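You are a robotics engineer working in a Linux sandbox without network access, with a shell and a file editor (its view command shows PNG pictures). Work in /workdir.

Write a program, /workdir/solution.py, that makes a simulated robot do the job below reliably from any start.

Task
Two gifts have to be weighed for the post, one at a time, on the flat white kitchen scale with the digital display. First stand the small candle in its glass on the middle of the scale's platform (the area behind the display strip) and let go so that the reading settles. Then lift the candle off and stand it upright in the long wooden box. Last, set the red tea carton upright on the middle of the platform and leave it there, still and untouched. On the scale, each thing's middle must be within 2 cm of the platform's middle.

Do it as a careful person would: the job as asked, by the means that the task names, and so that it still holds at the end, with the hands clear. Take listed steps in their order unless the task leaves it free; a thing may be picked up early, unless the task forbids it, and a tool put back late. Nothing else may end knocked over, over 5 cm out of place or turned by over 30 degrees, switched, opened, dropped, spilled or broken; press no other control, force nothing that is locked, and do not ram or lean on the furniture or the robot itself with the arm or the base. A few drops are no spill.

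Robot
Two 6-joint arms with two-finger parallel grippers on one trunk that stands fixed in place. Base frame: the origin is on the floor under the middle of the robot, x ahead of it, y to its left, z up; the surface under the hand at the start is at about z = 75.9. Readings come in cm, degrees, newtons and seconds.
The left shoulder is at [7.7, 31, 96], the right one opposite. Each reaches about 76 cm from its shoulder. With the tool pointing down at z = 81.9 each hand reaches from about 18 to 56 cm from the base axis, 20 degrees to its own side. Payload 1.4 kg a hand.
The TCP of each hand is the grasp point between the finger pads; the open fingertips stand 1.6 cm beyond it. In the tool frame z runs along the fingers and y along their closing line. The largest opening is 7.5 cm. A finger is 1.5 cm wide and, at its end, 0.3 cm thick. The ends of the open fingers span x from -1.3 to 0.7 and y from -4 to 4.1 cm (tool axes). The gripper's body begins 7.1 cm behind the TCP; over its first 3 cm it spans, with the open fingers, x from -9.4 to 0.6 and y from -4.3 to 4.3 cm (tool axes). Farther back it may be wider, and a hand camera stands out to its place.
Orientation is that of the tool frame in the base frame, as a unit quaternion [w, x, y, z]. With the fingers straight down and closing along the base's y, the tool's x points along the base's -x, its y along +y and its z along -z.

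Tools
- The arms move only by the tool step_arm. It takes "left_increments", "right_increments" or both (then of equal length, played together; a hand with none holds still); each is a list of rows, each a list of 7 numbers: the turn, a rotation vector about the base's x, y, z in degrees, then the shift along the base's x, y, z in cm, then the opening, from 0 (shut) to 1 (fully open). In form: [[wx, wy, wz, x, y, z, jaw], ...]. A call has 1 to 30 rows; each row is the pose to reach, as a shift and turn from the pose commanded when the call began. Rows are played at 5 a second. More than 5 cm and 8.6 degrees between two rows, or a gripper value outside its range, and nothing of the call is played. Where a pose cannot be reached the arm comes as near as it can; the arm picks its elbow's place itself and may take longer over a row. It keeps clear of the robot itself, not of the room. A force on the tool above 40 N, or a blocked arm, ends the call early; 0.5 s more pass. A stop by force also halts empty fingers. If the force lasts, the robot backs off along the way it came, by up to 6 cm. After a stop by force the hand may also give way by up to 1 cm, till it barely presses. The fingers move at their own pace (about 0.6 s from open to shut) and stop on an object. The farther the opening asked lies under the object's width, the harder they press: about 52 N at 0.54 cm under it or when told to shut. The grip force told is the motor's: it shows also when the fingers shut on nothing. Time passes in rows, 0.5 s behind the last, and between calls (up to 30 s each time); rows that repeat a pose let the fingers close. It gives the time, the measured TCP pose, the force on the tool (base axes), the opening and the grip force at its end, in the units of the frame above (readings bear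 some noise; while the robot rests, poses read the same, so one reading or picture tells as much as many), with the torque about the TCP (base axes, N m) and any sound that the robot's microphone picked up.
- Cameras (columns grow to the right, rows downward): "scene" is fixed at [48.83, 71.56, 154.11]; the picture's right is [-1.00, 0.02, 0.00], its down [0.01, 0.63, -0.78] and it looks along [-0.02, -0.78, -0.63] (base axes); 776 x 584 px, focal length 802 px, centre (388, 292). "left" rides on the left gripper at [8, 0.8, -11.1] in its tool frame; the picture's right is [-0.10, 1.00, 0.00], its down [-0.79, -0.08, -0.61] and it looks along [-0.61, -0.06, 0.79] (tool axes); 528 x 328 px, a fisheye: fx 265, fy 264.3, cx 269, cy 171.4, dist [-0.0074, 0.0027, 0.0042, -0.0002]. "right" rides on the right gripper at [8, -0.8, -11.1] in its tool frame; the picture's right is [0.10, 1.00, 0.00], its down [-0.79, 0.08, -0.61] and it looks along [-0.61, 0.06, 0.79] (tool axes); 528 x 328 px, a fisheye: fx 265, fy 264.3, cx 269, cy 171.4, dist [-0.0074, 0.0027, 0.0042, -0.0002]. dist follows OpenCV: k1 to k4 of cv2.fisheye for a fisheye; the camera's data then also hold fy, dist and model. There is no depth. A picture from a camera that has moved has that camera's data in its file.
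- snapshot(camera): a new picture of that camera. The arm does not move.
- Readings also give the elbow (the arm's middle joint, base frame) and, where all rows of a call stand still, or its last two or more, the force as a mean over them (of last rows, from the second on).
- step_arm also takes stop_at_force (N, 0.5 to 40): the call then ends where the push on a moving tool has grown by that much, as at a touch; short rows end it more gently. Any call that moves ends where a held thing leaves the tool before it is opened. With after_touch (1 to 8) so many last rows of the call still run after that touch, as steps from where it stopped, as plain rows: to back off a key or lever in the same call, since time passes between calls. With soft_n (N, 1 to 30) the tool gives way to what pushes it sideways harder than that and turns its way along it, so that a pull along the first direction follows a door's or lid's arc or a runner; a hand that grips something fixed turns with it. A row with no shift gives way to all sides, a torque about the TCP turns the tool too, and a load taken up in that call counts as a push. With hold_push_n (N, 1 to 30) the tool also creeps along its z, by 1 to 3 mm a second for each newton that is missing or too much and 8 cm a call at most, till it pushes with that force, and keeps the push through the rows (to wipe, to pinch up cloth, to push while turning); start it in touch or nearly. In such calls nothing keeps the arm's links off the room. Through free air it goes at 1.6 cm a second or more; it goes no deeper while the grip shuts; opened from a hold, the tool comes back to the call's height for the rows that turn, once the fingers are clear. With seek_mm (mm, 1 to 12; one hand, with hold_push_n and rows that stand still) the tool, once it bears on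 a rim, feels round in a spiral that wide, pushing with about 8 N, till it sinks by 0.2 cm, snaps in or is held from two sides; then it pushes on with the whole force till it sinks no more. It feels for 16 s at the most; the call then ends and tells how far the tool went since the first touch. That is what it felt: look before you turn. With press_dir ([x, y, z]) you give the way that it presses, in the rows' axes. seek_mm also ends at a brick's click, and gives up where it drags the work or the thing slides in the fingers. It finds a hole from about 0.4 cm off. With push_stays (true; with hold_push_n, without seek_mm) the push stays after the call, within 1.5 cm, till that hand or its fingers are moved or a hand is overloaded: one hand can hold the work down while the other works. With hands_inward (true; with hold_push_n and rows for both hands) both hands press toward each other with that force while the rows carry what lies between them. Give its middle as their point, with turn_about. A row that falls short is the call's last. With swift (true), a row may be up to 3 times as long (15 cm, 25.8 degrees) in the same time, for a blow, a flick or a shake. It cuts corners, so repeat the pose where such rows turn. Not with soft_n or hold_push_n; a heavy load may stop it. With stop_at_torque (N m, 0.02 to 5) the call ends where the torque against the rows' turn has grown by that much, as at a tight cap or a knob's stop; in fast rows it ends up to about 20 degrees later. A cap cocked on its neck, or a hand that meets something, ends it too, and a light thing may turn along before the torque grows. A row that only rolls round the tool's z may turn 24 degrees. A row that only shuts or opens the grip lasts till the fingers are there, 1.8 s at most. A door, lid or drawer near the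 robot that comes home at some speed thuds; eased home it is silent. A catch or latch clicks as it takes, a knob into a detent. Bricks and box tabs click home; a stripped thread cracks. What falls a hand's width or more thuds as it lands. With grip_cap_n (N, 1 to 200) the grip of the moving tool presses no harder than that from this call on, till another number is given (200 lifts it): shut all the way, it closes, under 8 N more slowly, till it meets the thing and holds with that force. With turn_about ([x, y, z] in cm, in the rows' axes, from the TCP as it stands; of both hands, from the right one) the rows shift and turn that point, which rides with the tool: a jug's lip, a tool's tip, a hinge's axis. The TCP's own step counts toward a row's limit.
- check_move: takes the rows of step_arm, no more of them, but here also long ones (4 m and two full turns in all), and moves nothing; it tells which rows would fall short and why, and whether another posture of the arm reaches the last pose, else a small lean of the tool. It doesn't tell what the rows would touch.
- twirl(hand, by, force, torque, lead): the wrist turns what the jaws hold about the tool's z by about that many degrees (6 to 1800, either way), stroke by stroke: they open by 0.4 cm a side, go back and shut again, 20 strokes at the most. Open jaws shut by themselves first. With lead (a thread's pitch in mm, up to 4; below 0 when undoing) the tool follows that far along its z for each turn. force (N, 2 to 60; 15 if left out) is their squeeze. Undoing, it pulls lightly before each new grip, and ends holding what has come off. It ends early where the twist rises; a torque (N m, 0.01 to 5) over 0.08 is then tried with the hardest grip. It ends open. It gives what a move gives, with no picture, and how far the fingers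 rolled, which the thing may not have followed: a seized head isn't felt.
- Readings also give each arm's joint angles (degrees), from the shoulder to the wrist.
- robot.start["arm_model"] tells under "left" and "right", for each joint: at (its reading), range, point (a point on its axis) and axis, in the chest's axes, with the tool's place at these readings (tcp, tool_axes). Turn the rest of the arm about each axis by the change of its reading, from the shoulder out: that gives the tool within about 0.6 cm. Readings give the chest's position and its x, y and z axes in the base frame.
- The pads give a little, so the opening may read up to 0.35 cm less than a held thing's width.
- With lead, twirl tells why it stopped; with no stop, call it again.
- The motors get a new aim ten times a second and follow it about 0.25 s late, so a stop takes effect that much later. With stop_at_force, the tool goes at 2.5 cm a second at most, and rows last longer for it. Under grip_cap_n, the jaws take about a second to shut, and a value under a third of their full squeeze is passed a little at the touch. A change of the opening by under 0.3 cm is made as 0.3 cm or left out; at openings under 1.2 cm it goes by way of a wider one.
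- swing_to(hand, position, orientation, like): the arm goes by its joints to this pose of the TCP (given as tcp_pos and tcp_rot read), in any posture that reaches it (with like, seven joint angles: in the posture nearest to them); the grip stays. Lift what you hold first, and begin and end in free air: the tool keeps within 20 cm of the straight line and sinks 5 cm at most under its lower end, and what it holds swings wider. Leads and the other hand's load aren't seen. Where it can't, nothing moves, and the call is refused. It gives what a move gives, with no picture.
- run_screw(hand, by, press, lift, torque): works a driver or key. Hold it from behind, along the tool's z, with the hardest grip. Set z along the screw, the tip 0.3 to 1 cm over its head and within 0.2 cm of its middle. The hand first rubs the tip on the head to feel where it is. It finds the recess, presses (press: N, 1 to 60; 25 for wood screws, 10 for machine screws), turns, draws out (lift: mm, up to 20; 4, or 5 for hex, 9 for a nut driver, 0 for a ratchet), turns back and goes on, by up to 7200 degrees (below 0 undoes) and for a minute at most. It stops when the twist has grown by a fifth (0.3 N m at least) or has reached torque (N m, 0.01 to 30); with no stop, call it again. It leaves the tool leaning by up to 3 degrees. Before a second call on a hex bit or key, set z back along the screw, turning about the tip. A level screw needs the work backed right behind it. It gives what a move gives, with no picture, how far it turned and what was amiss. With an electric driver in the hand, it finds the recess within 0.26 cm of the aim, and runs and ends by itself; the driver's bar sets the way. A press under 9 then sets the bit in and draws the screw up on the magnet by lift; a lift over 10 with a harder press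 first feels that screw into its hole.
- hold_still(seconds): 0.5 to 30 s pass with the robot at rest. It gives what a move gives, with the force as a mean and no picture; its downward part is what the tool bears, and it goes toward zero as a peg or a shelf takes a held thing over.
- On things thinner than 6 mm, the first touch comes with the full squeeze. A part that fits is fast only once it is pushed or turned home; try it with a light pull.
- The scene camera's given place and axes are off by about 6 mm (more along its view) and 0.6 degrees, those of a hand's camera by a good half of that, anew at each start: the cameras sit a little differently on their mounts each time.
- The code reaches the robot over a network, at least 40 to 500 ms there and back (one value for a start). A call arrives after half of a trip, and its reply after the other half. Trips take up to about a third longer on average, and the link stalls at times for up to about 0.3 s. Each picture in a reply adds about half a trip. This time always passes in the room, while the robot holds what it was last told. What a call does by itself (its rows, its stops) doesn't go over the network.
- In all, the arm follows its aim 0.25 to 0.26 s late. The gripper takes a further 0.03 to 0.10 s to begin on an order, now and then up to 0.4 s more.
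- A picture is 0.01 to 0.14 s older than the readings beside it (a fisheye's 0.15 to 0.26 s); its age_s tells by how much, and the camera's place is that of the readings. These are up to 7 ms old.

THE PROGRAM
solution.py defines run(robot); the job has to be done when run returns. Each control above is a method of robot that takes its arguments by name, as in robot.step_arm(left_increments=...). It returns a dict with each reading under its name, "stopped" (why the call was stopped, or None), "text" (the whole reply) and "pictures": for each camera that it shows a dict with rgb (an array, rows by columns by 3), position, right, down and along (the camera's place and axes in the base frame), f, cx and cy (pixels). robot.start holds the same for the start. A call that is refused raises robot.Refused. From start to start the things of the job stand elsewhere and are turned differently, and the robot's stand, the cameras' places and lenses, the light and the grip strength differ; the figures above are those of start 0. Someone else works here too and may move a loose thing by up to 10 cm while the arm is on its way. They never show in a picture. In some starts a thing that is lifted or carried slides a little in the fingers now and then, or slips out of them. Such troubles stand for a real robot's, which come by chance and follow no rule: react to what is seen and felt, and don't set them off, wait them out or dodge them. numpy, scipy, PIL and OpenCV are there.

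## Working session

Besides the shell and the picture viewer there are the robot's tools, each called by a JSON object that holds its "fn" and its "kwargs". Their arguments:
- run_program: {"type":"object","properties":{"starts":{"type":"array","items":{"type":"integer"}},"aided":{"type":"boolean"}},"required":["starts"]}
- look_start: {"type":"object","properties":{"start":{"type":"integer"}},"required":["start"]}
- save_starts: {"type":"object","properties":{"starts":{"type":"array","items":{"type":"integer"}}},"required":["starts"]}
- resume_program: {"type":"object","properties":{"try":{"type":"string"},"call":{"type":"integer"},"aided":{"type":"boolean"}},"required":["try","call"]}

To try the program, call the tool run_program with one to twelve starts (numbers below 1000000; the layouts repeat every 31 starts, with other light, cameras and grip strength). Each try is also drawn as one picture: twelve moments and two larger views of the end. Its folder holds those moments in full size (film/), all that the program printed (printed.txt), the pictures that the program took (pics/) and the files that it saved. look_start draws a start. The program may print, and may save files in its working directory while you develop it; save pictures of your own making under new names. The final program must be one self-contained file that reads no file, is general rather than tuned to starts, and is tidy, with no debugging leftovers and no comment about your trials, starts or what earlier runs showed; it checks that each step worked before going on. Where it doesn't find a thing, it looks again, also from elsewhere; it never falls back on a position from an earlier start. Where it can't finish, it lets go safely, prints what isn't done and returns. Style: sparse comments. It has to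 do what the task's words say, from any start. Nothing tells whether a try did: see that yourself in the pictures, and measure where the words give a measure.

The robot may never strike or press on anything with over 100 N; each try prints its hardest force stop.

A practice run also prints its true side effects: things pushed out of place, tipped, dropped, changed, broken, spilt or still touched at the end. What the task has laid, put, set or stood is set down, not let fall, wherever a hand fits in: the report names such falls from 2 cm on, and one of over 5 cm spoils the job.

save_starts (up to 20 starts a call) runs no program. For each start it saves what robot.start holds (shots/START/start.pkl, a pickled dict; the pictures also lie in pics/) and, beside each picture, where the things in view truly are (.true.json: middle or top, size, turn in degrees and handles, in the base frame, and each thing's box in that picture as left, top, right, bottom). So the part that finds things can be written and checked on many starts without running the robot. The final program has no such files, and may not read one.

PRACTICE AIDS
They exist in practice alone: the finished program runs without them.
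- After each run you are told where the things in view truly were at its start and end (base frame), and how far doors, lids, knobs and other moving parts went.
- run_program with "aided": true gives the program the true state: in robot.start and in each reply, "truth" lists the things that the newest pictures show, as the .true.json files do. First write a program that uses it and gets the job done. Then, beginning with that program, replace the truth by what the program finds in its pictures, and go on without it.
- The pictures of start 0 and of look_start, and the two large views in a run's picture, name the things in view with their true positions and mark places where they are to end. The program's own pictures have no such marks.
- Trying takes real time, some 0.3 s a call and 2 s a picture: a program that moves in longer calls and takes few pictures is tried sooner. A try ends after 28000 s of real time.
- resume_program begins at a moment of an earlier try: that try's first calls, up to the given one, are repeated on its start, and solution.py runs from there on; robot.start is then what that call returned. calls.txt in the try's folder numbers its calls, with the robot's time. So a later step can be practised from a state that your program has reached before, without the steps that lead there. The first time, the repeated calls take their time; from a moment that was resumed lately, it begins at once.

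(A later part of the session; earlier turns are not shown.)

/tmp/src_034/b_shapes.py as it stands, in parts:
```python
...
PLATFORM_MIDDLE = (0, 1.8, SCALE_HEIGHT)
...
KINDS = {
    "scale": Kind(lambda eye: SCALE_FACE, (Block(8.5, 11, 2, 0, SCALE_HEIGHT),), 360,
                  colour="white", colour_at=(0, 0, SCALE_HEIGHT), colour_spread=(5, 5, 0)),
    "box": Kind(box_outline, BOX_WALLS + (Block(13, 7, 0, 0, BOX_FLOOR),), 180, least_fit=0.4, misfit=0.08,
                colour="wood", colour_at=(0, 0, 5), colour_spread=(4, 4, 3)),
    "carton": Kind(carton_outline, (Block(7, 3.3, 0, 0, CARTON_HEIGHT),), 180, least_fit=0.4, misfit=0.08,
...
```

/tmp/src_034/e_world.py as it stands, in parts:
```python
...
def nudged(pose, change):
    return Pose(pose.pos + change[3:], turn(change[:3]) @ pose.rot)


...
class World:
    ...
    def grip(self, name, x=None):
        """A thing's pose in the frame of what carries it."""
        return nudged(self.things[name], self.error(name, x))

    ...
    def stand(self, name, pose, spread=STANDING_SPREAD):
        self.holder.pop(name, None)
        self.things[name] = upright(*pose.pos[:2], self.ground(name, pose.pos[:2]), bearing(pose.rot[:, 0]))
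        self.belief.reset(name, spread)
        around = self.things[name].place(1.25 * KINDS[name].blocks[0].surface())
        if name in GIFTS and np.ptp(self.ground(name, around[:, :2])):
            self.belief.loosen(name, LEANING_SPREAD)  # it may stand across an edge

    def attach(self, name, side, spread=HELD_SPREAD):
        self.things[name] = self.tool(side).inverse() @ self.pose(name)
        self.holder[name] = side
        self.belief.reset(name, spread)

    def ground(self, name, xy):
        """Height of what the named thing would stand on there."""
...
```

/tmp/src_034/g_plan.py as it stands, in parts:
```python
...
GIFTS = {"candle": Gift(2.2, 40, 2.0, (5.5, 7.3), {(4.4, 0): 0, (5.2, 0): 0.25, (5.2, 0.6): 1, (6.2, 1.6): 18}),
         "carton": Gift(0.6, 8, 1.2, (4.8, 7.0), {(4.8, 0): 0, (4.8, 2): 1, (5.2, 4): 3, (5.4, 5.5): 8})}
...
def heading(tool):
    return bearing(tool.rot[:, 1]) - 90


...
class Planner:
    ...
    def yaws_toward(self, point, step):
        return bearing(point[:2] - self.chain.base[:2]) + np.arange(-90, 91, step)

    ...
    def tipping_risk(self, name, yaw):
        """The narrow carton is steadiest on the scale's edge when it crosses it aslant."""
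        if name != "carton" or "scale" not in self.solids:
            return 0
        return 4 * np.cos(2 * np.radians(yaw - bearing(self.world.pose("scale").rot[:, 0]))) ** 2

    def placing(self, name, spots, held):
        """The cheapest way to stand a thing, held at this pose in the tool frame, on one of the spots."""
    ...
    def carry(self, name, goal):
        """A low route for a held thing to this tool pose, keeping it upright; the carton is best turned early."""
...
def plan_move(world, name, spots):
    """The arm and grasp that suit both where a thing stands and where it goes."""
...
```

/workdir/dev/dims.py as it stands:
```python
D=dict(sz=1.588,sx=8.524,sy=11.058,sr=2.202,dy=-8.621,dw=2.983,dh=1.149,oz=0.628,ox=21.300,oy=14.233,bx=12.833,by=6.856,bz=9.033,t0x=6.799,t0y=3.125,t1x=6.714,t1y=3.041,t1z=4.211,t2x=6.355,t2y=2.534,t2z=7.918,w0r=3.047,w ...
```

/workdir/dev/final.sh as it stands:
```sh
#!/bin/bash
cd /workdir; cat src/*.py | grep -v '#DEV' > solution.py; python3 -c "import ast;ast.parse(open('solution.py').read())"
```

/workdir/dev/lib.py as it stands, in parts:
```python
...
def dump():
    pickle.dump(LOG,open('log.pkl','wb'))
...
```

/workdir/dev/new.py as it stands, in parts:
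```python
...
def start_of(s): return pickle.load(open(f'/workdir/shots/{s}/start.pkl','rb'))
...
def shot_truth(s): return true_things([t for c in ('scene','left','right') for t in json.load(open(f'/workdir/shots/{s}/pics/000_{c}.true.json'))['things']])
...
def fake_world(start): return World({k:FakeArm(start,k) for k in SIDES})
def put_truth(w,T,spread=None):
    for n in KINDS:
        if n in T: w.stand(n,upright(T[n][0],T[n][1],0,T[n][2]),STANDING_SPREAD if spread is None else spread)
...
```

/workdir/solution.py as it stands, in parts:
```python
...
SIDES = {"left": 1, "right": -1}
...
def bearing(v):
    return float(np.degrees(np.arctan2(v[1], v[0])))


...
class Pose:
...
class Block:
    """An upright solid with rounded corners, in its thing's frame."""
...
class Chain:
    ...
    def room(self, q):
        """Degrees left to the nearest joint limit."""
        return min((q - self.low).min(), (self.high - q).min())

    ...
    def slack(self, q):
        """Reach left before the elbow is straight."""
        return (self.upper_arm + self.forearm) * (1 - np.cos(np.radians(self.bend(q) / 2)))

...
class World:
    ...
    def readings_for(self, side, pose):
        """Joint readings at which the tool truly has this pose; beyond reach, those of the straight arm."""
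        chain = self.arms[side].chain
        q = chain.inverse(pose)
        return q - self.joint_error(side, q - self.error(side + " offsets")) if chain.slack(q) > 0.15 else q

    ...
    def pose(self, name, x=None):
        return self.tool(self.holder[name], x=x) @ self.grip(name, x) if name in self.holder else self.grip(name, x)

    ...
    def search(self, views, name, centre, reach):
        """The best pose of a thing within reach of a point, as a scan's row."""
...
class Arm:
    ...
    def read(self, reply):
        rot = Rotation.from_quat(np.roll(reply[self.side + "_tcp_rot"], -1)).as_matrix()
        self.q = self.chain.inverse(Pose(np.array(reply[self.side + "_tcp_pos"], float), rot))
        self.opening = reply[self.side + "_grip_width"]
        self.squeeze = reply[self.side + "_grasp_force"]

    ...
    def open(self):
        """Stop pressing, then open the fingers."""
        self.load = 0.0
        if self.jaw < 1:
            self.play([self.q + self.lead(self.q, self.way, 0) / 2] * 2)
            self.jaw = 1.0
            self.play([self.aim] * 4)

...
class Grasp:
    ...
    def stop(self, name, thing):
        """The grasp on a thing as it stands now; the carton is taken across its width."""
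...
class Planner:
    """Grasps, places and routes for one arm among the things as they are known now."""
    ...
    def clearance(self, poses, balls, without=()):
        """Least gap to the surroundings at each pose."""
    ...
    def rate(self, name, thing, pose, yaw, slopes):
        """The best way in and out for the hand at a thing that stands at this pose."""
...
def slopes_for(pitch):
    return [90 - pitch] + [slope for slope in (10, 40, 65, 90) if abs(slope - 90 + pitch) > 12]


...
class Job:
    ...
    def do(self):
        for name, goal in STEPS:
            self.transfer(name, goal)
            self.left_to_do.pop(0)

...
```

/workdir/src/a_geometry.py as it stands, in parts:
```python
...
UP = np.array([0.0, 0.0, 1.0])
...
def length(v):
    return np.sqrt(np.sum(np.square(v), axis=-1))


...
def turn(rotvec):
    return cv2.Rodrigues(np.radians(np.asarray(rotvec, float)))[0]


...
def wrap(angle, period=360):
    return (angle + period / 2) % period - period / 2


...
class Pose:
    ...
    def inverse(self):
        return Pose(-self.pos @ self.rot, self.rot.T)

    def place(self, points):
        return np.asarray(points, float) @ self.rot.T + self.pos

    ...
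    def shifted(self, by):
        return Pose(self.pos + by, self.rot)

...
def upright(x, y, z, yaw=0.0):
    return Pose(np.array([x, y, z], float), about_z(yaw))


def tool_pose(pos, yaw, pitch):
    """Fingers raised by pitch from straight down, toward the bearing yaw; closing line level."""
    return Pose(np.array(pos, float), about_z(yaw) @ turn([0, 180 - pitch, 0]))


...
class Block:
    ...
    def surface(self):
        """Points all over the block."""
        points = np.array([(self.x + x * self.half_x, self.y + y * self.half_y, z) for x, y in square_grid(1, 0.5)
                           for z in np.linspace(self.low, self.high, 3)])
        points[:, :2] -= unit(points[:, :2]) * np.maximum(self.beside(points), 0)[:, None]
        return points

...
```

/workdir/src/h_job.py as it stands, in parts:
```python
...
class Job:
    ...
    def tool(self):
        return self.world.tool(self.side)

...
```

View /workdir/runs/036_start518/film.png

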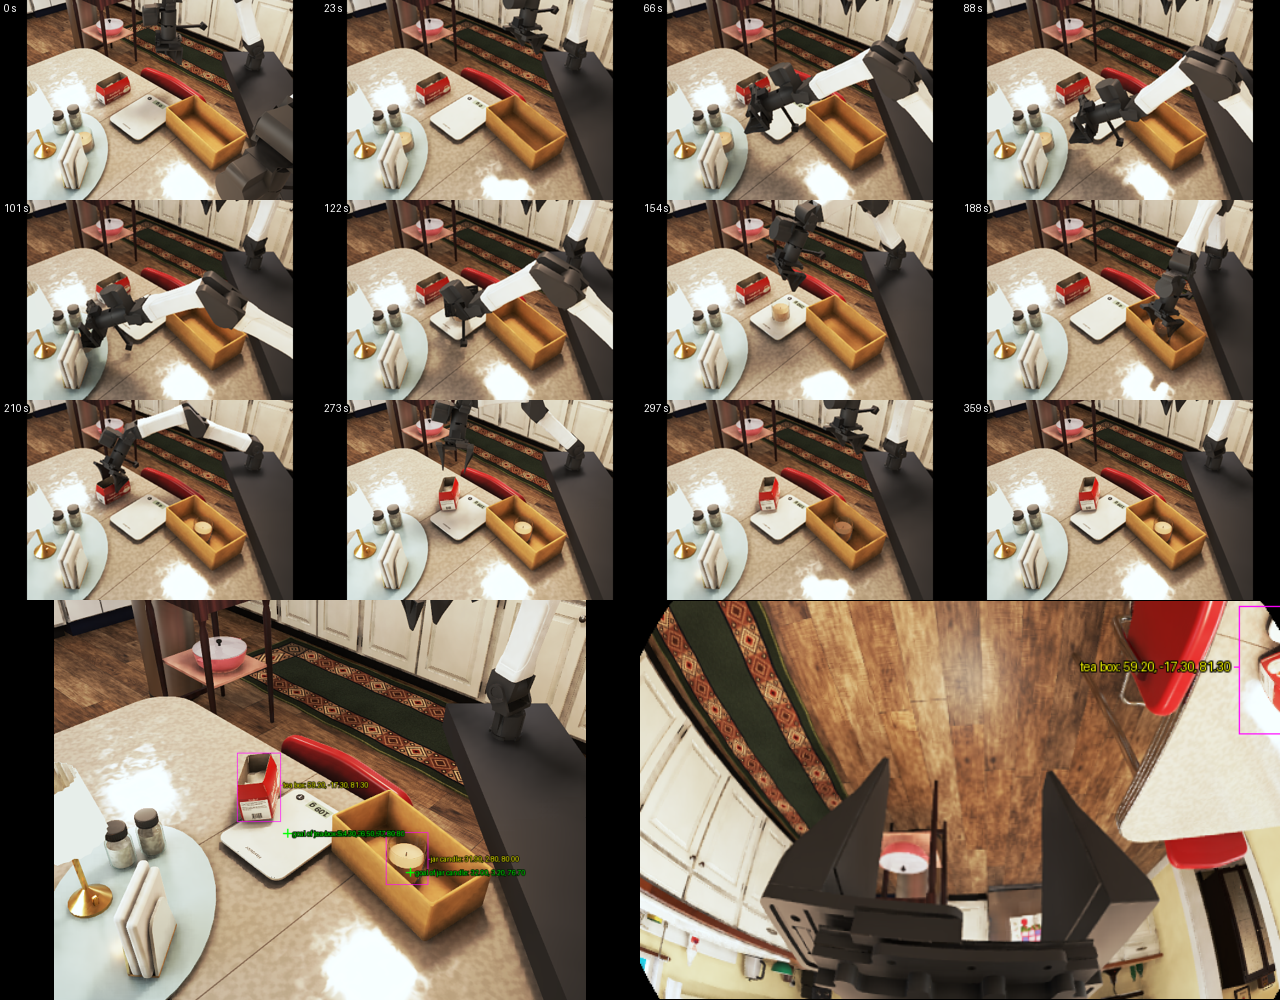

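```bash
cd /workdir && cat > /tmp/why.py <<'E'
import os; os.environ["OMP_NUM_THREADS"]=os.environ["OPENBLAS_NUM_THREADS"]="1"
import sys,pickle,numpy as np
L=pickle.load(open('/workdir/runs/036_start518/log.pkl','rb')); os.makedirs('/tmp/rp',exist_ok=True); os.chdir('/tmp/rp')
G={}; exec(compile(open('/workdir/runs/036_start518/solution.py').read(),'sol','exec'),G)
class Fake:
    start=L[0][1]; Refused=KeyError; i=0
    def __getattr__(s,k):
        def call(**kw):
            Fake.i+=1; assert L[Fake.i][0]==k,(Fake.i,k); return L[Fake.i][1]
        return call
pm=G['plan_move']
def plan(world,name,spots):
    g=pm(world,name,spots)
    if g is None:
        d=dict(things={n:(world.pose(n).pos,world.pose(n).rot) for n in world.things},chairs=[(p.pos,p.rot,b.__dict__) for p,b in world.chairs],mean=world.belief.mean,start=L[0][1])
        pickle.dump(d,open('/tmp/state%d.pkl'%Fake.i,'wb'))
        t=world.pose(name); print(Fake.i,t.pos,'up',t.rot[:,2],'in own',t.rot[2], d['chairs'])
    return g
G['plan_move']=plan
try: G['Job'](G['Spy'](Fake())).do()
except G['Setback']: pass
E
python3 /tmp/why.py 2>&1 | cut -c1-600
```

```text
Setback: the place is out of reach
Setback: the carton does not sit in the fingers
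Setback: the arm is held back
101 [ 59.43 -20.93  75.34] up [ 0.07 -0.12  0.99] in own [0.11 0.08 0.99] [(array([ 40.75, -29.25,   0.  ]), array([[ 0.71, -0.71,  0.  ],
       [ 0.71,  0.71,  0.  ],
       [ 0.  ,  0.  ,  1.  ]]), {'half_x': np.float64(3.181981086730957), 'half_y': np.float64(18.031225204467773), 'corner': 3.181981086730957, 'low': 0, 'high': np.float64(81.0), 'x': 0.0, 'y': 0.0}), (array([89.85, 46.59,  0.  ]), array([[ 0.97, -0.24,  0.  ],
       [ 0.24,  0.97,  0.  ],
       [ 0.  ,  0.  ,  1.  ]]), {'half_x': np.float64(20.37299346923828), 'half_y': np.float64(6.912265777587891), 'corner': 6.912265777587891, 'low': 0, 'high': np.float64(88.0), 'x': 0.0, 'y': 0.0})]
Setback: no arm can take the carton to the scale
113 [ 59.83 -17.61  77.07] up [ 0.07 -0.04  1.  ] in own [0.03 0.08 1.  ] [(array([ 40.38, -29.62,   0.  ]), array([[ 0.71, -0.71,  0.  ],
       [ 0.71,  0.71,  0.  ],
       [ 0.  ,  0.  ,  1.  ]]), {'half_x': np.float64(2.6516504287719727), 'half_y': np.float64(18.03122329711914), 'corner': 2.6516504287719727, 'low': 0, 'high': np.float64(82.0), 'x': 0.0, 'y': 0.0}), (array([106.75, -38.25,   0.  ]), array([[ 0., -1.,  0.],
       [ 1.,  0.,  0.],
       [ 0.,  0.,  1.]]), {'half_x': np.float64(6.75), 'half_y': np.float64(2.25), 'corner': 2.25, 'low': 0, 'high': np.float64(87.0), 'x': 0.0, 'y': 0.0}), (array([90.65, 45.66,  0.  ]), array([[ 0.97, -0.24,  0.  ],
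       [ 0.24,  0.97,  0.  ],
       [ 0.  ,  0.  ,  1.  ]]), {'half_x': np.float64(19.827289581298828), 'half_y': np.float64(6.912265777587891), 'corner': 6.912265777587891, 'low': 0, 'high': np.float64(87.0), 'x': 0.0, 'y': 0.0})]
Setback: no arm can take the carton to the scale
124 [ 59.48 -17.16  77.15] up [ 0.1  -0.05  0.99] in own [0.04 0.11 0.99] [(array([ 40.38, -29.62,   0.  ]), array([[ 0.71, -0.71,  0.  ],
       [ 0.71,  0.71,  0.  ],
       [ 0.  ,  0.  ,  1.  ]]), {'half_x': np.float64(2.6516504287719727), 'half_y': np.float64(18.03122329711914), 'corner': 2.6516504287719727, 'low': 0, 'high': np.float64(82.0), 'x': 0.0, 'y': 0.0}), (array([89.15, 45.66,  0.  ]), array([[ 0.97, -0.24,  0.  ],
       [ 0.24,  0.97,  0.  ],
       [ 0.  ,  0.  ,  1.  ]]), {'half_x': np.float64(21.282501220703125), 'half_y': np.float64(6.912264823913574), 'corner': 6.912264823913574, 'low': 0, 'high': np.float64(88.0), 'x': 0.0, 'y': 0.0})]
Setback: no arm can take the carton to the scale
```

```bash
cd /workdir && dev/final.sh && cat > /tmp/why2.py <<'E'
import os; os.environ["OMP_NUM_THREADS"]=os.environ["OPENBLAS_NUM_THREADS"]="1"
import sys,pickle,numpy as np
np.set_printoptions(precision=1,suppress=True,linewidth=180)
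exec(open('/workdir/solution.py').read())
def load(i):
    d=pickle.load(open('/tmp/state%d.pkl'%i,'rb'))
    class R: start=d['start']
    job=Job(R); w=job.world; w.belief.mean=d['mean'].copy()
    for n,(p,r) in d['things'].items(): w.things[n]=Pose(p,r); w.belief.mean[w.belief.slots[n]]=0
    w.chairs=[(Pose(p,r),Block(**b)) for p,r,b in d['chairs']]
    return job
if __name__=='__main__':
    job=load(124); w=job.world; t=w.pose('carton')
    for side in SIDES:
        P=Planner(w,side); print(side,P.chain.base,P.chain.low,P.chain.high)
        for yaw in bearing(t.rot[:,0])+np.array([0,180]):
            for pitch in (0,15,30,45,60):
                g=Grasp(side,yaw,pitch,(4.8,0)); pose=g.stop('carton',t).pose; q=w.readings_for(side,pose)
                print('  yaw %.0f p %d'%(yaw,pitch),q,'room %.1f slack %.1f'%(P.chain.room(q),P.chain.slack(q)),'gap %.1f'%P.clearance([pose],P.hand,['carton'])[0],'rate %.1f'%P.rate('carton',t,pose,yaw,slopes_for(pitch))[0].cost)
E
python3 /tmp/why2.py
```

```text
left [ 6. 30. 96.] [-148.  -88.    2.  -88.    2. -118.] [173. 118. 175.  88. 178. 118.]
  yaw 86 p 0 [ 38.   81.9  13.8  90.6  88.5 123.5] room -5.5 slack 0.0 gap 2.9 rate inf
  yaw 86 p 15 [ 40.9  82.1  13.8  99.3 100.2 127. ] room -11.3 slack 0.0 gap 2.8 rate inf
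  yaw 86 p 30 [ 43.6  83.4  13.8 108.6 110.8 132.3] room -20.6 slack 0.0 gap 2.8 rate inf
  yaw 86 p 45 [ 46.   85.7  13.8 119.3 120.  139.8] room -31.3 slack 0.0 gap 3.0 rate inf
  yaw 86 p 60 [ 47.9  88.8  13.8 131.8 127.3 149.6] room -43.8 slack 0.0 gap 2.2 rate inf
  yaw 266 p 0 [ 43.5  82.7  13.8  89.7  87.9 -51. ] room -1.7 slack 0.0 gap 2.9 rate inf
  yaw 266 p 15 [ 40.8  81.7  13.8  81.7  76.1 -52.5] room 6.3 slack 0.0 gap 2.8 rate inf
  yaw 266 p 30 [ 37.9  81.7  13.8  73.   63.9 -52.2] room 11.8 slack 0.0 gap 2.8 rate inf
  yaw 266 p 45 [ 35.1  82.9  13.8  62.3  51.4 -49.4] room 11.8 slack 0.0 gap 2.9 rate inf
  yaw 266 p 60 [ 32.5  85.6  13.8  47.2  39.4 -42.3] room 11.8 slack 0.0 gap 1.5 rate inf
right [  6. -30.  96.] [-148.  -88.    2.  -88.    2. -118.] [173. 118. 175.  88. 178. 118.]
  yaw 86 p 0 [ 16.2  80.1  13.7  91.1  85.8 -69.6] room -3.1 slack 0.0 gap 2.9 rate inf
  yaw 86 p 15 [ 11.9  79.3  13.7  87.8  71.8 -73. ] room 0.2 slack 0.0 gap 2.8 rate inf
  yaw 86 p 30 [  7.6  79.8  13.7  84.9  57.3 -75.9] room 3.1 slack 0.0 gap 2.8 rate inf
  yaw 86 p 45 [  3.5  81.6  13.7  82.3  42.5 -78.5] room 5.7 slack 0.0 gap 3.0 rate inf
  yaw 86 p 60 [ -0.1  84.6  13.7  79.7  27.6 -81. ] room 8.3 slack 0.0 gap 2.2 rate inf
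  yaw 266 p 0 [  7.7  80.   13.7  91.8  86.6 101.9] room -3.8 slack 0.0 gap 2.9 rate inf
  yaw 266 p 15 [ 12.   79.6  13.7  96.1 100.6 106.5] room -8.1 slack 0.0 gap 2.8 rate inf
  yaw 266 p 30 [ 16.3  80.6  13.7 101.6 113.8 112.4] room -13.6 slack 0.0 gap 2.8 rate inf
  yaw 266 p 45 [ 20.1  82.8  13.7 109.2 125.9 120.5] room -21.2 slack 0.0 gap 2.9 rate inf
  yaw 266 p 60 [ 23.3  86.3  13.7 119.8 136.3 131.9] room -31.8 slack 0.0 gap 1.5 rate inf
```

```bash
cd /workdir && cat > /tmp/why3.py <<'E'
exec(open('/tmp/why2.py').read().split("if __name__")[0])
job=load(124); w=job.world; t=w.pose('carton'); P=Planner(w,'right')
yaw=bearing(t.rot[:,0])
for roll in (0,3,6,9,12):
    out=[]
    for pitch in (15,30,45,60):
      for hold in ((4.8,0),(5.4,5.5)):
        pose=Grasp('right',yaw,pitch,hold).stop('carton',t).pose
        pose=Pose(pose.pos,turn(-roll*t.rot[:,0])@pose.rot); q=w.readings_for('right',pose)
        out.append('%.1f/%.0f'%(min(P.chain.slack(q),P.chain.slack(P.chain.inverse(pose))),P.chain.room(q)))
    print(roll,out)
sc=w.pose('scale'); spot=sc.place(PLATFORM_MIDDLE)
for pitch in (25,40):
  held=tool_pose([0,0,4.8],0,pitch).inverse()
  for y in P.yaws_toward(spot,15):
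    pose=tool_pose(spot,y,pitch); pose=pose.shifted(spot-pose.place(held.pos)); q=w.readings_for('right',pose)
    print(pitch,'yaw %.0f'%y,'slack %.1f room %.0f'%(P.chain.slack(q),P.chain.room(q)),'rate %.1f'%P.rate('carton',pose@held,pose,y,slopes_for(pitch))[0].cost,'tip %.1f'%P.tipping_risk('carton',y))
E
python3 /tmp/why3.py; cat /tmp/env.py | head -40; cat dev/surveys.py | head -30
```

```text
0 ['0.0/0', '0.0/-2', '0.0/3', '0.0/-1', '0.0/6', '0.0/-1', '0.0/8', '0.0/-3']
3 ['0.0/3', '0.0/0', '0.0/6', '0.0/2', '0.0/9', '0.0/2', '0.4/20', '0.0/-0']
6 ['0.0/6', '0.0/3', '0.0/9', '0.0/5', '0.8/23', '0.3/13', '1.5/27', '0.1/7']
9 ['0.0/8', '0.2/13', '0.8/23', '1.1/21', '1.9/32', '1.5/23', '2.5/27', '1.1/19']
12 ['0.5/20', '1.5/24', '2.0/32', '2.4/30', '3.1/39', '2.7/31', '3.5/27', '2.1/26']
25 yaw -65 slack 0.0 room -2 rate inf tip 2.5
25 yaw -50 slack 0.1 room 8 rate inf tip 3.9
25 yaw -35 slack 1.6 room 27 rate 1.2 tip 3.4
25 yaw -20 slack 2.9 room 38 rate 0.3 tip 1.5
25 yaw -5 slack 4.0 room 45 rate 0.2 tip 0.1
25 yaw 10 slack 4.6 room 49 rate 0.0 tip 0.6
25 yaw 25 slack 4.8 room 51 rate 0.0 tip 2.5
25 yaw 40 slack 4.6 room 49 rate 0.0 tip 3.9
25 yaw 55 slack 4.0 room 45 rate 0.1 tip 3.4
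25 yaw 70 slack 3.0 room 38 rate 0.3 tip 1.5
25 yaw 85 slack 1.6 room 27 rate 1.1 tip 0.1
25 yaw 100 slack 0.1 room 8 rate inf tip 0.6
25 yaw 115 slack 0.0 room -2 rate inf tip 2.5
40 yaw -65 slack 0.0 room -5 rate inf tip 2.5
40 yaw -50 slack 1.1 room 20 rate inf tip 3.9
40 yaw -35 slack 4.4 room 44 rate 11.4 tip 3.4
40 yaw -20 slack 7.2 room 57 rate 7.7 tip 1.5
40 yaw -5 slack 9.3 room 66 rate 10.9 tip 0.1
40 yaw 10 slack 10.6 room 76 rate 6.8 tip 0.6
40 yaw 25 slack 11.1 room 77 rate 0.3 tip 2.5
40 yaw 40 slack 10.6 room 77 rate 0.4 tip 3.9
40 yaw 55 slack 9.4 room 68 rate 0.6 tip 3.4
40 yaw 70 slack 7.3 room 59 rate 0.9 tip 1.5
40 yaw 85 slack 4.4 room 44 rate 1.2 tip 0.1
40 yaw 100 slack 1.1 room 20 rate inf tip 0.6
40 yaw 115 slack 0.0 room -5 rate inf tip 2.5
exec(open('/workdir/dev/new.py').read())
VERBOSE=False
s=int(sys.argv[1]); name=sys.argv[2]
st=start_of(s); T=shot_truth(s); w=fake_world(st); put_truth(w,T)
if name=='carton' and 'box' in w.things: w.stand('candle',upright(*w.pose('box').pos))
p0=w.pose(name); out=[f'{s} {name} {p0.pos} things {list(w.things)}  (rows: +x up; cols: +y left; * beyond 76 cm)']; t=time.time()
for dx in np.arange(10,-10.1,-2.5):
    row=''
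    for dy in np.arange(10,-10.1,-2.5):
        if np.hypot(dx,dy)>10.7: row+='       '; continue
        w.stand(name,p0.shifted([dx,dy,0])); p=w.pose(name); P=Planner(w,'left')
        foot=p.place(KINDS[name].blocks[0].surface())[:,:2]
        g=w.ground(name,foot)
        if P.clearance([p.shifted(UP*1.2)],load_balls(name,upright(0,0,0)),[name])[0]<0 or np.ptp(g)>1: row+='     # '; continue
        res=[]; globals()['note']=lambda *a: res.append(a)
        gr=plan_move(w,name,[(w.pose('scale').place(PLATFORM_MIDDLE),0)]); d=min(length(p.pos+[0,0,3.5]-[7.7,y,96]) for y in (31,-31))
        row+=('%5.1f%s'%(res[-1][2][0],gr.side[0]) if gr else '  --%2.0f'%d)+('*' if d>76 else '~' if np.ptp(g) else ' ')
    out.append(row)
print('\n'.join(out),'\n%.0f s'%(time.time()-t))
exec(open('/workdir/dev/new.py').read())
def note(*a): NOTES.append(a)
NOTES=[]
def survey_of(run,n=5):
    L=log_of(run); w=fake_world(L[0][1]); views=[]; truth=list(L[0][1].get('truth',[]))
    for k,r in L[1:]:
        for a in w.arms.values():
            if k!='snapshot': a.update(r)
        truth+=r.get('truth',[])
        if k=='snapshot':
            c=r['kw']['camera']
            if views and views[-1].name==c and c!='scene' and np.abs(views[-1].q-w.arms[c].q).max()<2: views.pop()
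            if len(views)==n: break
            views.append(w.view(c,r['pictures'][c]))
        elif k=='step_arm' and len(views)==n: break
    return w,views,true_things(truth)
def one(run,n=5):
    NOTES.clear()
    w,views,T=survey_of(run,n); w.survey(views)
    ref=w.pose('scale').pos[:2]-T['scale'][:2] if 'scale' in w.things else 0
    ev={a[0].split(' in ')[0][5:]:a[1][0] for a in NOTES if str(a[0]).startswith('find')}
    out=[]
    for name in KINDS:
        if name not in w.things: out.append(f'{name[:4]}:MISSING({ev[name]:.2f})'); continue
        if name not in T: out.append(f'{name[:4]}:?({ev[name]:.2f})'); continue
        e=min(length(w.pose(name).pos[:2]-T[m][:2]-ref) for m in ([name] if 'shaker' not in name else ['shaker','second shaker']))
        out.append(f'{name[:4]}:{e:.1f}{"!" if e>1.5 else ""}({ev[name]:.2f})')
    return run+' '+' '.join(out)+'  seen '+''.join(str(len(v.matches)) for v in views)
if __name__=='__main__':
    from multiprocessing import Pool
```

```bash
cd /workdir && cat dev/new.py | head -60; ls shots | head -80 | tr '\n' ' '
```

```text
import os; os.environ["OMP_NUM_THREADS"]=os.environ["OPENBLAS_NUM_THREADS"]="1"
import sys,pickle,json,glob,os,time; sys.path.insert(0,'/workdir')
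from mont import mont
exec(open('/workdir/dev/dims.py').read())
for _f in sorted(glob.glob('/workdir/src/*.py')): exec(compile(open(_f).read(),_f,'exec'))
np.set_printoptions(precision=2,suppress=True,linewidth=170)
def start_of(s): return pickle.load(open(f'/workdir/shots/{s}/start.pkl','rb'))
def log_of(run): return pickle.load(open(f'/workdir/runs/{run}/log.pkl','rb'))
NAMES={'jar candle':'candle','tea box':'carton','peg box':'box','kitchen scale':'scale','oval tray':'tray','table pepper shaker':'shaker','table salt shaker':'second shaker','battery table lamp':'lamp','napkin holder':'napkins'}
def true_things(truth,complete=True):
    W={}
    for t in truth:
        if t['name'] in NAMES and 'centre' in t: W[NAMES[t['name']]]=np.array([*t['centre'][:2],t['yaw']])
    for t in truth:
        if t['name']=='peg box' and 'top' in t: W.setdefault('box',np.array([*t['top'][:2],t['yaw']]))
        if t['name']=='kitchen scale pan': W.setdefault('scale',np.array([*(np.array(t['top'])-about_z(t['yaw'])@[0,1.8,0])[:2],t['yaw']]))
    if complete:
        c=W['candle']; R=about_z(c[2]+135)[:2,:2]
        for n,p in {'tray':(79.2,10.6,-85),'shaker':(78.3,-3.7,-135),'second shaker':(83.1,-.3,-135),'lamp':(86.3,9.2,-135),'napkins':(73.5,19.1,-95)}.items():
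            W.setdefault(n,np.r_[c[:2]+R@(np.array(p[:2])-[73.3,7.6]),p[2]+c[2]+135])
    return W
def shot_truth(s): return true_things([t for c in ('scene','left','right') for t in json.load(open(f'/workdir/shots/{s}/pics/000_{c}.true.json'))['things']])
class FakeArm:
    def __init__(s,start,side): s.side=side; s.chain=Chain(start,side); s.update(start)
    def update(s,r):
        k=s.side
        if k+'_tcp_pos' in r:
            s.q=s.chain.inverse(Pose(np.array(r[k+'_tcp_pos']),Rotation.from_quat(np.roll(r[k+'_tcp_rot'],-1)).as_matrix())); s.opening=r[k+'_grip_width']
def fake_world(start): return World({k:FakeArm(start,k) for k in SIDES})
def put_truth(w,T,spread=None):
    for n in KINDS:
        if n in T: w.stand(n,upright(T[n][0],T[n][1],0,T[n][2]),STANDING_SPREAD if spread is None else spread)
def draw(w,view,names=None,S=1.5,x=None,mask=True):
    x=w.belief.mean if x is None else x
    im=view.rgb[...,::-1].copy()
    if mask:
        c,_=cv2.findContours(view.free,cv2.RETR_LIST,cv2.CHAIN_APPROX_NONE); cv2.drawContours(im,c,-1,(255,0,255),1)
    im=cv2.resize(im,None,fx=S,fy=S,interpolation=cv2.INTER_CUBIC)
    for t in w.traces(view,names or list(w.things),x):
        for u in (w.projected(view,t,x)[0]+.5)*S-.5: cv2.circle(im,tuple(np.clip(np.round(u*8),-999,99999).astype(int).tolist()),10,(255,0,0),-1,cv2.LINE_AA,3)
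    return im
def views_of(run):
    L=log_of(run); w=fake_world(L[0][1])
    for tag,r in L:
        for a in w.arms.values(): a.update(r)
        for cam,p in r.get('pictures',{}).items():
            if tag!='start': yield w,w.view(cam,p),r
def fmt(rep): return ' '.join(f'{n[:6]}:{m:.2f}/{s:.1f}' for n,(m,s) in rep.items())
def rebuild():
    exec(compile(open('/workdir/src/b_shapes.py').read(),'b','exec'),globals())
def dim_tables(keys):
    out={}
    for k in keys:
        D[k]+=.001; rebuild(); out[k]=(dict(D),SCALE_FACE.copy(),TRAY_EDGE.copy()); D[k]-=.001
    rebuild(); return out
def dim_normal(w,v,names,keys,tabs,reach=2.5,info=0,pull=0):
    global D,SCALE_FACE,TRAY_EDGE
    x,cov=w.belief.mean,w.belief.cov; H=np.zeros((len(keys),)*2); g=np.zeros(len(keys)); C=np.zeros((len(keys),len(x))); base=(D,SCALE_FACE,TRAY_EDGE)
    for t in w.traces(v,names,x):
        pose=w.outlined(v,t.name,x); cam=v.posed(w.camera(v,x))
0 1 10 11 12 13 14 15 16 17 18 19 2 20 21 22 23 24 25 26 27 28 29 3 30 300 301 302 303 304 305 306 307 308 309 31 310 311 312 313 314 315 316 317 318 319 32 320 321 322 323 324 325 326 327 328 329 33 330 331 332 333 334 335 336 337 338 339 34 340 341 342 343 344 345 346 347 348 349 35 
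```

```bash
cd /workdir && cat > /tmp/expo.py <<'E'
exec(open('/workdir/dev/new.py').read())
def note(*a): pass
def one(s):
    st=start_of(s); w=fake_world(st); put_truth(w,shot_truth(s)); w.stand('candle',upright(*w.pose('box').pos))
    spots=[(w.pose('scale').place(PLATFORM_MIDDLE),0)]; p0=w.pose('carton')
    g=plan_move(w,'carton',spots); side=g.side; stop=g.stop('carton',p0)
    w.arms[side].q=w.readings_for(side,stop.pose); w.attach('carton',side); w.arms[side].q=w.readings_for(side,stop.pose.shifted(1.5*UP+stop.away))
    P=Planner(w,side); held=w.grip('carton'); pl=P.placing('carton',spots,held)
    path=P.carry('carton',pl.pose.shifted(3*UP)); ch=P.chain
    rng=np.random.default_rng(0); bad=n=0; mins=[]
    for q in path[::2]:
        c=w.tool(side,q)@held
        for k in range(6):
            xy=c.pos[:2]+rng.normal(0,1.5,2); t=upright(*xy,float(w.ground('carton',xy)),bearing(c.rot[:,0])+rng.normal(0,8))
            if np.ptp(w.ground('carton',t.place(KINDS['carton'].blocks[0].surface())[:,:2])): t=nudged(t,[*rng.normal(0,5,2),0,0,0,0])
            best=max(ch.slack(qq) if ch.room(qq)>2.5 else 0 for pitch in (15,30,45,60,70) for hold in GIFTS['carton'].holds for y in (0,180) for qq in [ch.inverse(Grasp(side,bearing(t.rot[:,0])+y,pitch,hold).stop('carton',t).pose)])
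            n+=1; bad+=best<.65; mins.append(best)
    rad=bearing(spots[0][0][:2]-ch.base[:2])
    return f'{s:2d} {side[0]} grasp aside {wrap(g.yaw-bearing(p0.pos[:2]-ch.base[:2])):4.0f} pitch {g.pitch} place aside {wrap(heading(pl.pose)-rad):4.0f} to scale {wrap(heading(pl.pose)-bearing(w.pose("scale").rot[:,0]),90):4.0f} r {length(spots[0][0][:2]-ch.base[:2]):.0f} unreachable {bad/n:.2f} p10 slack {np.percentile(mins,10):.1f}'
if __name__=='__main__':
    from multiprocessing import Pool
    for r in Pool(2).imap(one,range(31)): print(r,flush=True)
E
time python3 /tmp/expo.py
```

```text
 0 r grasp aside   38 pitch 40 place aside  -30 to scale   41 r 54 unreachable 0.00 p10 slack 13.6
 1 l grasp aside    4 pitch 35 place aside   30 to scale  -44 r 58 unreachable 0.00 p10 slack 15.6
 2 r grasp aside   38 pitch 40 place aside  -30 to scale   41 r 54 unreachable 0.00 p10 slack 13.6
 3 r grasp aside   34 pitch 30 place aside  -30 to scale  -44 r 52 unreachable 0.00 p10 slack 17.0
 4 r grasp aside   35 pitch 45 place aside  -15 to scale  -32 r 59 unreachable 0.00 p10 slack 10.1
 5 l grasp aside    4 pitch 35 place aside   30 to scale  -43 r 58 unreachable 0.00 p10 slack 15.6
 6 r grasp aside   38 pitch 40 place aside  -30 to scale   41 r 54 unreachable 0.00 p10 slack 13.6
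 7 r grasp aside   34 pitch 30 place aside  -30 to scale   45 r 53 unreachable 0.00 p10 slack 16.9
 8 r grasp aside   35 pitch 50 place aside  -30 to scale   43 r 59 unreachable 0.00 p10 slack 10.2
 9 l grasp aside    4 pitch 35 place aside   30 to scale  -43 r 58 unreachable 0.00 p10 slack 15.6multiprocessing.pool.RemoteTraceback: 
"""
Traceback (most recent call last):
  File "/tmp/expo.py", line 4, in one
    st=start_of(s); w=fake_world(st); put_truth(w,shot_truth(s)); w.stand('candle',upright(*w.pose('box').pos))
                                                                                            ~~~~~~^^^^^^^
  File "/workdir/src/e_world.py", line 109, in pose
    return self.tool(self.holder[name], x=x) @ self.grip(name, x) if name in self.holder else self.grip(name, x)
                                                                                              ~~~~~~~~~^^^^^^^^^
  File "/workdir/src/e_world.py", line 106, in grip
    return nudged(self.things[name], self.error(name, x))
                  ~~~~~~~~~~~^^^^^^
KeyError: 'box'
"""

The above exception was the direct cause of the following exception:

Traceback (most recent call last):
  File "/tmp/expo.py", line 22, in <module>
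    for r in Pool(2).imap(one,range(31)): print(r,flush=True)
             ~~~~~~~~~~~~^^^^^^^^^^^^^^^
KeyError: 'box'

real	0m13.567s
user	0m26.455s
sys	0m0.036s
```

```bash
cd /workdir && sed -i "s/    st=start_of(s); w=fake_world(st); put_truth(w,shot_truth(s)); w.stand/    s=next((k for k in [s]+list(range(300,420)) if k%31==s and os.path.exists(f'shots\/{k}') and {'box','carton','scale'}<=set(shot_truth(k))),None)\n    if s is None: return 'none'\n    st=start_of(s); w=fake_world(st); put_truth(w,shot_truth(s)); w.stand/; s/range(31)): print/range(10,31)): print/" /tmp/expo.py && time python3 /tmp/expo.py; grep -h "^\[.*carton \[" runs/034_start5*/dev.txt | wc -l; for d in runs/028_* runs/034_*; do echo -n "$(basename $d) "; grep -h "carton \[" $d/dev.txt 2>/dev/null | tail -1 | cut -c1-80; echo; done | grep carton
```

```text
351 l grasp aside    4 pitch 35 place aside   30 to scale  -43 r 58 unreachable 0.00 p10 slack 15.6
11 r grasp aside   38 pitch 40 place aside  -30 to scale   41 r 54 unreachable 0.00 p10 slack 13.6
12 l grasp aside    4 pitch 35 place aside   30 to scale  -43 r 58 unreachable 0.00 p10 slack 15.6
13 r grasp aside   38 pitch 40 place aside   60 to scale   41 r 54 unreachable 0.01 p10 slack 3.7
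14 l grasp aside    4 pitch 35 place aside   30 to scale  -43 r 58 unreachable 0.00 p10 slack 15.6
15 r grasp aside   38 pitch 40 place aside  -30 to scale   41 r 54 unreachable 0.00 p10 slack 13.6
16 l grasp aside    4 pitch 35 place aside   30 to scale  -43 r 58 unreachable 0.00 p10 slack 15.6
17 l grasp aside    4 pitch 35 place aside   30 to scale  -43 r 58 unreachable 0.00 p10 slack 15.6
18 l grasp aside    4 pitch 35 place aside   30 to scale  -44 r 58 unreachable 0.00 p10 slack 15.6
19 r grasp aside   38 pitch 40 place aside  -30 to scale   41 r 54 unreachable 0.00 p10 slack 13.6
20 r grasp aside   38 pitch 40 place aside  -30 to scale   41 r 54 unreachable 0.00 p10 slack 13.6
21 l grasp aside    4 pitch 35 place aside   30 to scale  -44 r 58 unreachable 0.00 p10 slack 15.6
22 r grasp aside   38 pitch 40 place aside   60 to scale   41 r 54 unreachable 0.01 p10 slack 3.6
23 r grasp aside   38 pitch 40 place aside  -15 to scale  -34 r 54 unreachable 0.00 p10 slack 13.2
24 l grasp aside    4 pitch 35 place aside   30 to scale  -43 r 58 unreachable 0.00 p10 slack 15.6
25 l grasp aside    4 pitch 35 place aside   30 to scale  -43 r 58 unreachable 0.00 p10 slack 15.6
26 r grasp aside   32 pitch 40 place aside  -30 to scale  -43 r 57 unreachable 0.00 p10 slack 13.7
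337 l grasp aside    4 pitch 35 place aside   30 to scale  -43 r 58 unreachable 0.00 p10 slack 15.6
28 r grasp aside   34 pitch 30 place aside  -30 to scale  -44 r 52 unreachable 0.00 p10 slack 16.9
29 l grasp aside    4 pitch 35 place aside   30 to scale  -43 r 58 unreachable 0.00 p10 slack 15.6
30 r grasp aside   38 pitch 40 place aside  -30 to scale   41 r 54 unreachable 0.00 p10 slack 13.6
361
034_start512 [92 t216]     carton [57.97  2.24 81.82] yaw -178.5 
034_start513 [93 t240]     carton [57.4   1.47 81.77] yaw -179.1 
034_start514 [97 t209]     carton [56.51  3.72 81.8 ] yaw -177.5 
034_start515 [116 t272]     carton [54.74 -6.4  81.75] yaw -3.5 
034_start516 [129 t278]     carton [54.06 -6.22 81.81] yaw -3.8 
034_start517 [96 t255]     carton [57.69  1.62 81.75] yaw -178.9 
034_start518 [209 t435]     carton [54.33 -7.51 81.8 ] yaw 85.4 
034_start519 [93 t238]     carton [53.78 -6.54 81.72] yaw -3.0 
034_start520 [103 t233]     carton [56.39  1.99 81.78] yaw -179.5 
034_start521 [94 t222]     carton [57.    3.17 81.79] yaw -177.7 
034_start522 [95 t227]     carton [54.86  1.04 81.76] yaw 1.9 
034_start523 [130 t270]     carton [57.54  2.75 81.85] yaw -177.2 
real	0m28.644s
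user	0m54.848s
sys	0m0.059s
```

```bash
cd /workdir && dev/final.sh && python3 - <<'E'
import ast,re,collections
s=open('solution.py').read(); t=ast.parse(s)
print(len(s.splitlines()),'lines; longest',max(map(len,s.splitlines())))
print([l for l in s.splitlines() if re.search(r'note\(|report\(|#DEV|open\(.+,|pickle|truth|TODO',l)])
words=collections.Counter(re.findall(r'[A-Za-z_]\w*',s))
names=set()
for n in ast.walk(t):
    if isinstance(n,(ast.FunctionDef,ast.ClassDef)): names.add(n.name)
    elif isinstance(n,ast.Name) and isinstance(n.ctx,ast.Store): names.add(n.id)
    elif isinstance(n,ast.Attribute) and isinstance(n.ctx,ast.Store): names.add(n.attr)
    elif isinstance(n,ast.arg): names.add(n.arg)
    elif isinstance(n,ast.alias): names.add(n.asname or n.name)
print('used once:',[n for n in names if words[n]==1])
print('\n'.join(l.strip() for l in s.splitlines() if '  # ' in l or l.startswith('# ') and '-----' not in l))
E
python3 -m pyflakes solution.py 2>&1 | head; cp solution.py /tmp/final_037.py; cp -r src /tmp/src_037; md5sum solution.py
```

```text
1749 lines; longest 120
[]
used once: ['__matmul__', 'run']
# An outline has one row per edge point: place, direction, a point on its inner side, and the
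# Lab colour direction in which the inner side differs from the outer (zeros: any).
# What may be stood on: (name, half sizes, squareness of its edge, height).
LEAST_BEND = 17.5  # a straighter elbow lets the hand sag and sway
# A finger by slices along the tool's z: (z, x of its far edge, thickness there, thickness at its back).
self.belief.loosen(name, LEANING_SPREAD)  # it may stand across an edge
# ------------------------------------------------------------ fitting outlines
rows[BOX_HULL.crossed(box.local(beyond), box.local(view.pose.pos)), 9:] = ANY  # wax against wood
# ------------------------------------------------------------ searching
expected = CHANCE * (1 - sample(view.colour("glare"), uv))  # no edge shows in overexposed parts
STIFFNESS = np.array([80.0, 80, 80, 10, 10, 10])  # N m per radian
holds: dict  # the cost of each place for the TCP: (height, distance short of the middle)
# ------------------------------------------------------------ routes, as lists of joint readings
# ------------------------------------------------------------ moving the arm at work
# ------------------------------------------------------------ looking
# ------------------------------------------------------------ picking up
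# ------------------------------------------------------------ setting down
# ------------------------------------------------------------ the steps
return height > 7  # one of its ends has swung down
return not isinstance(setback, Slip) or height > 4.5  # after a short fall the fingers only close on its top
self.retakes = 2  # it has slipped out: even where it fell into its place, it is stood anew
python3.13: No module named pyflakes
8724cfd7d102c279b4b2625015f6ddee  solution.py
```

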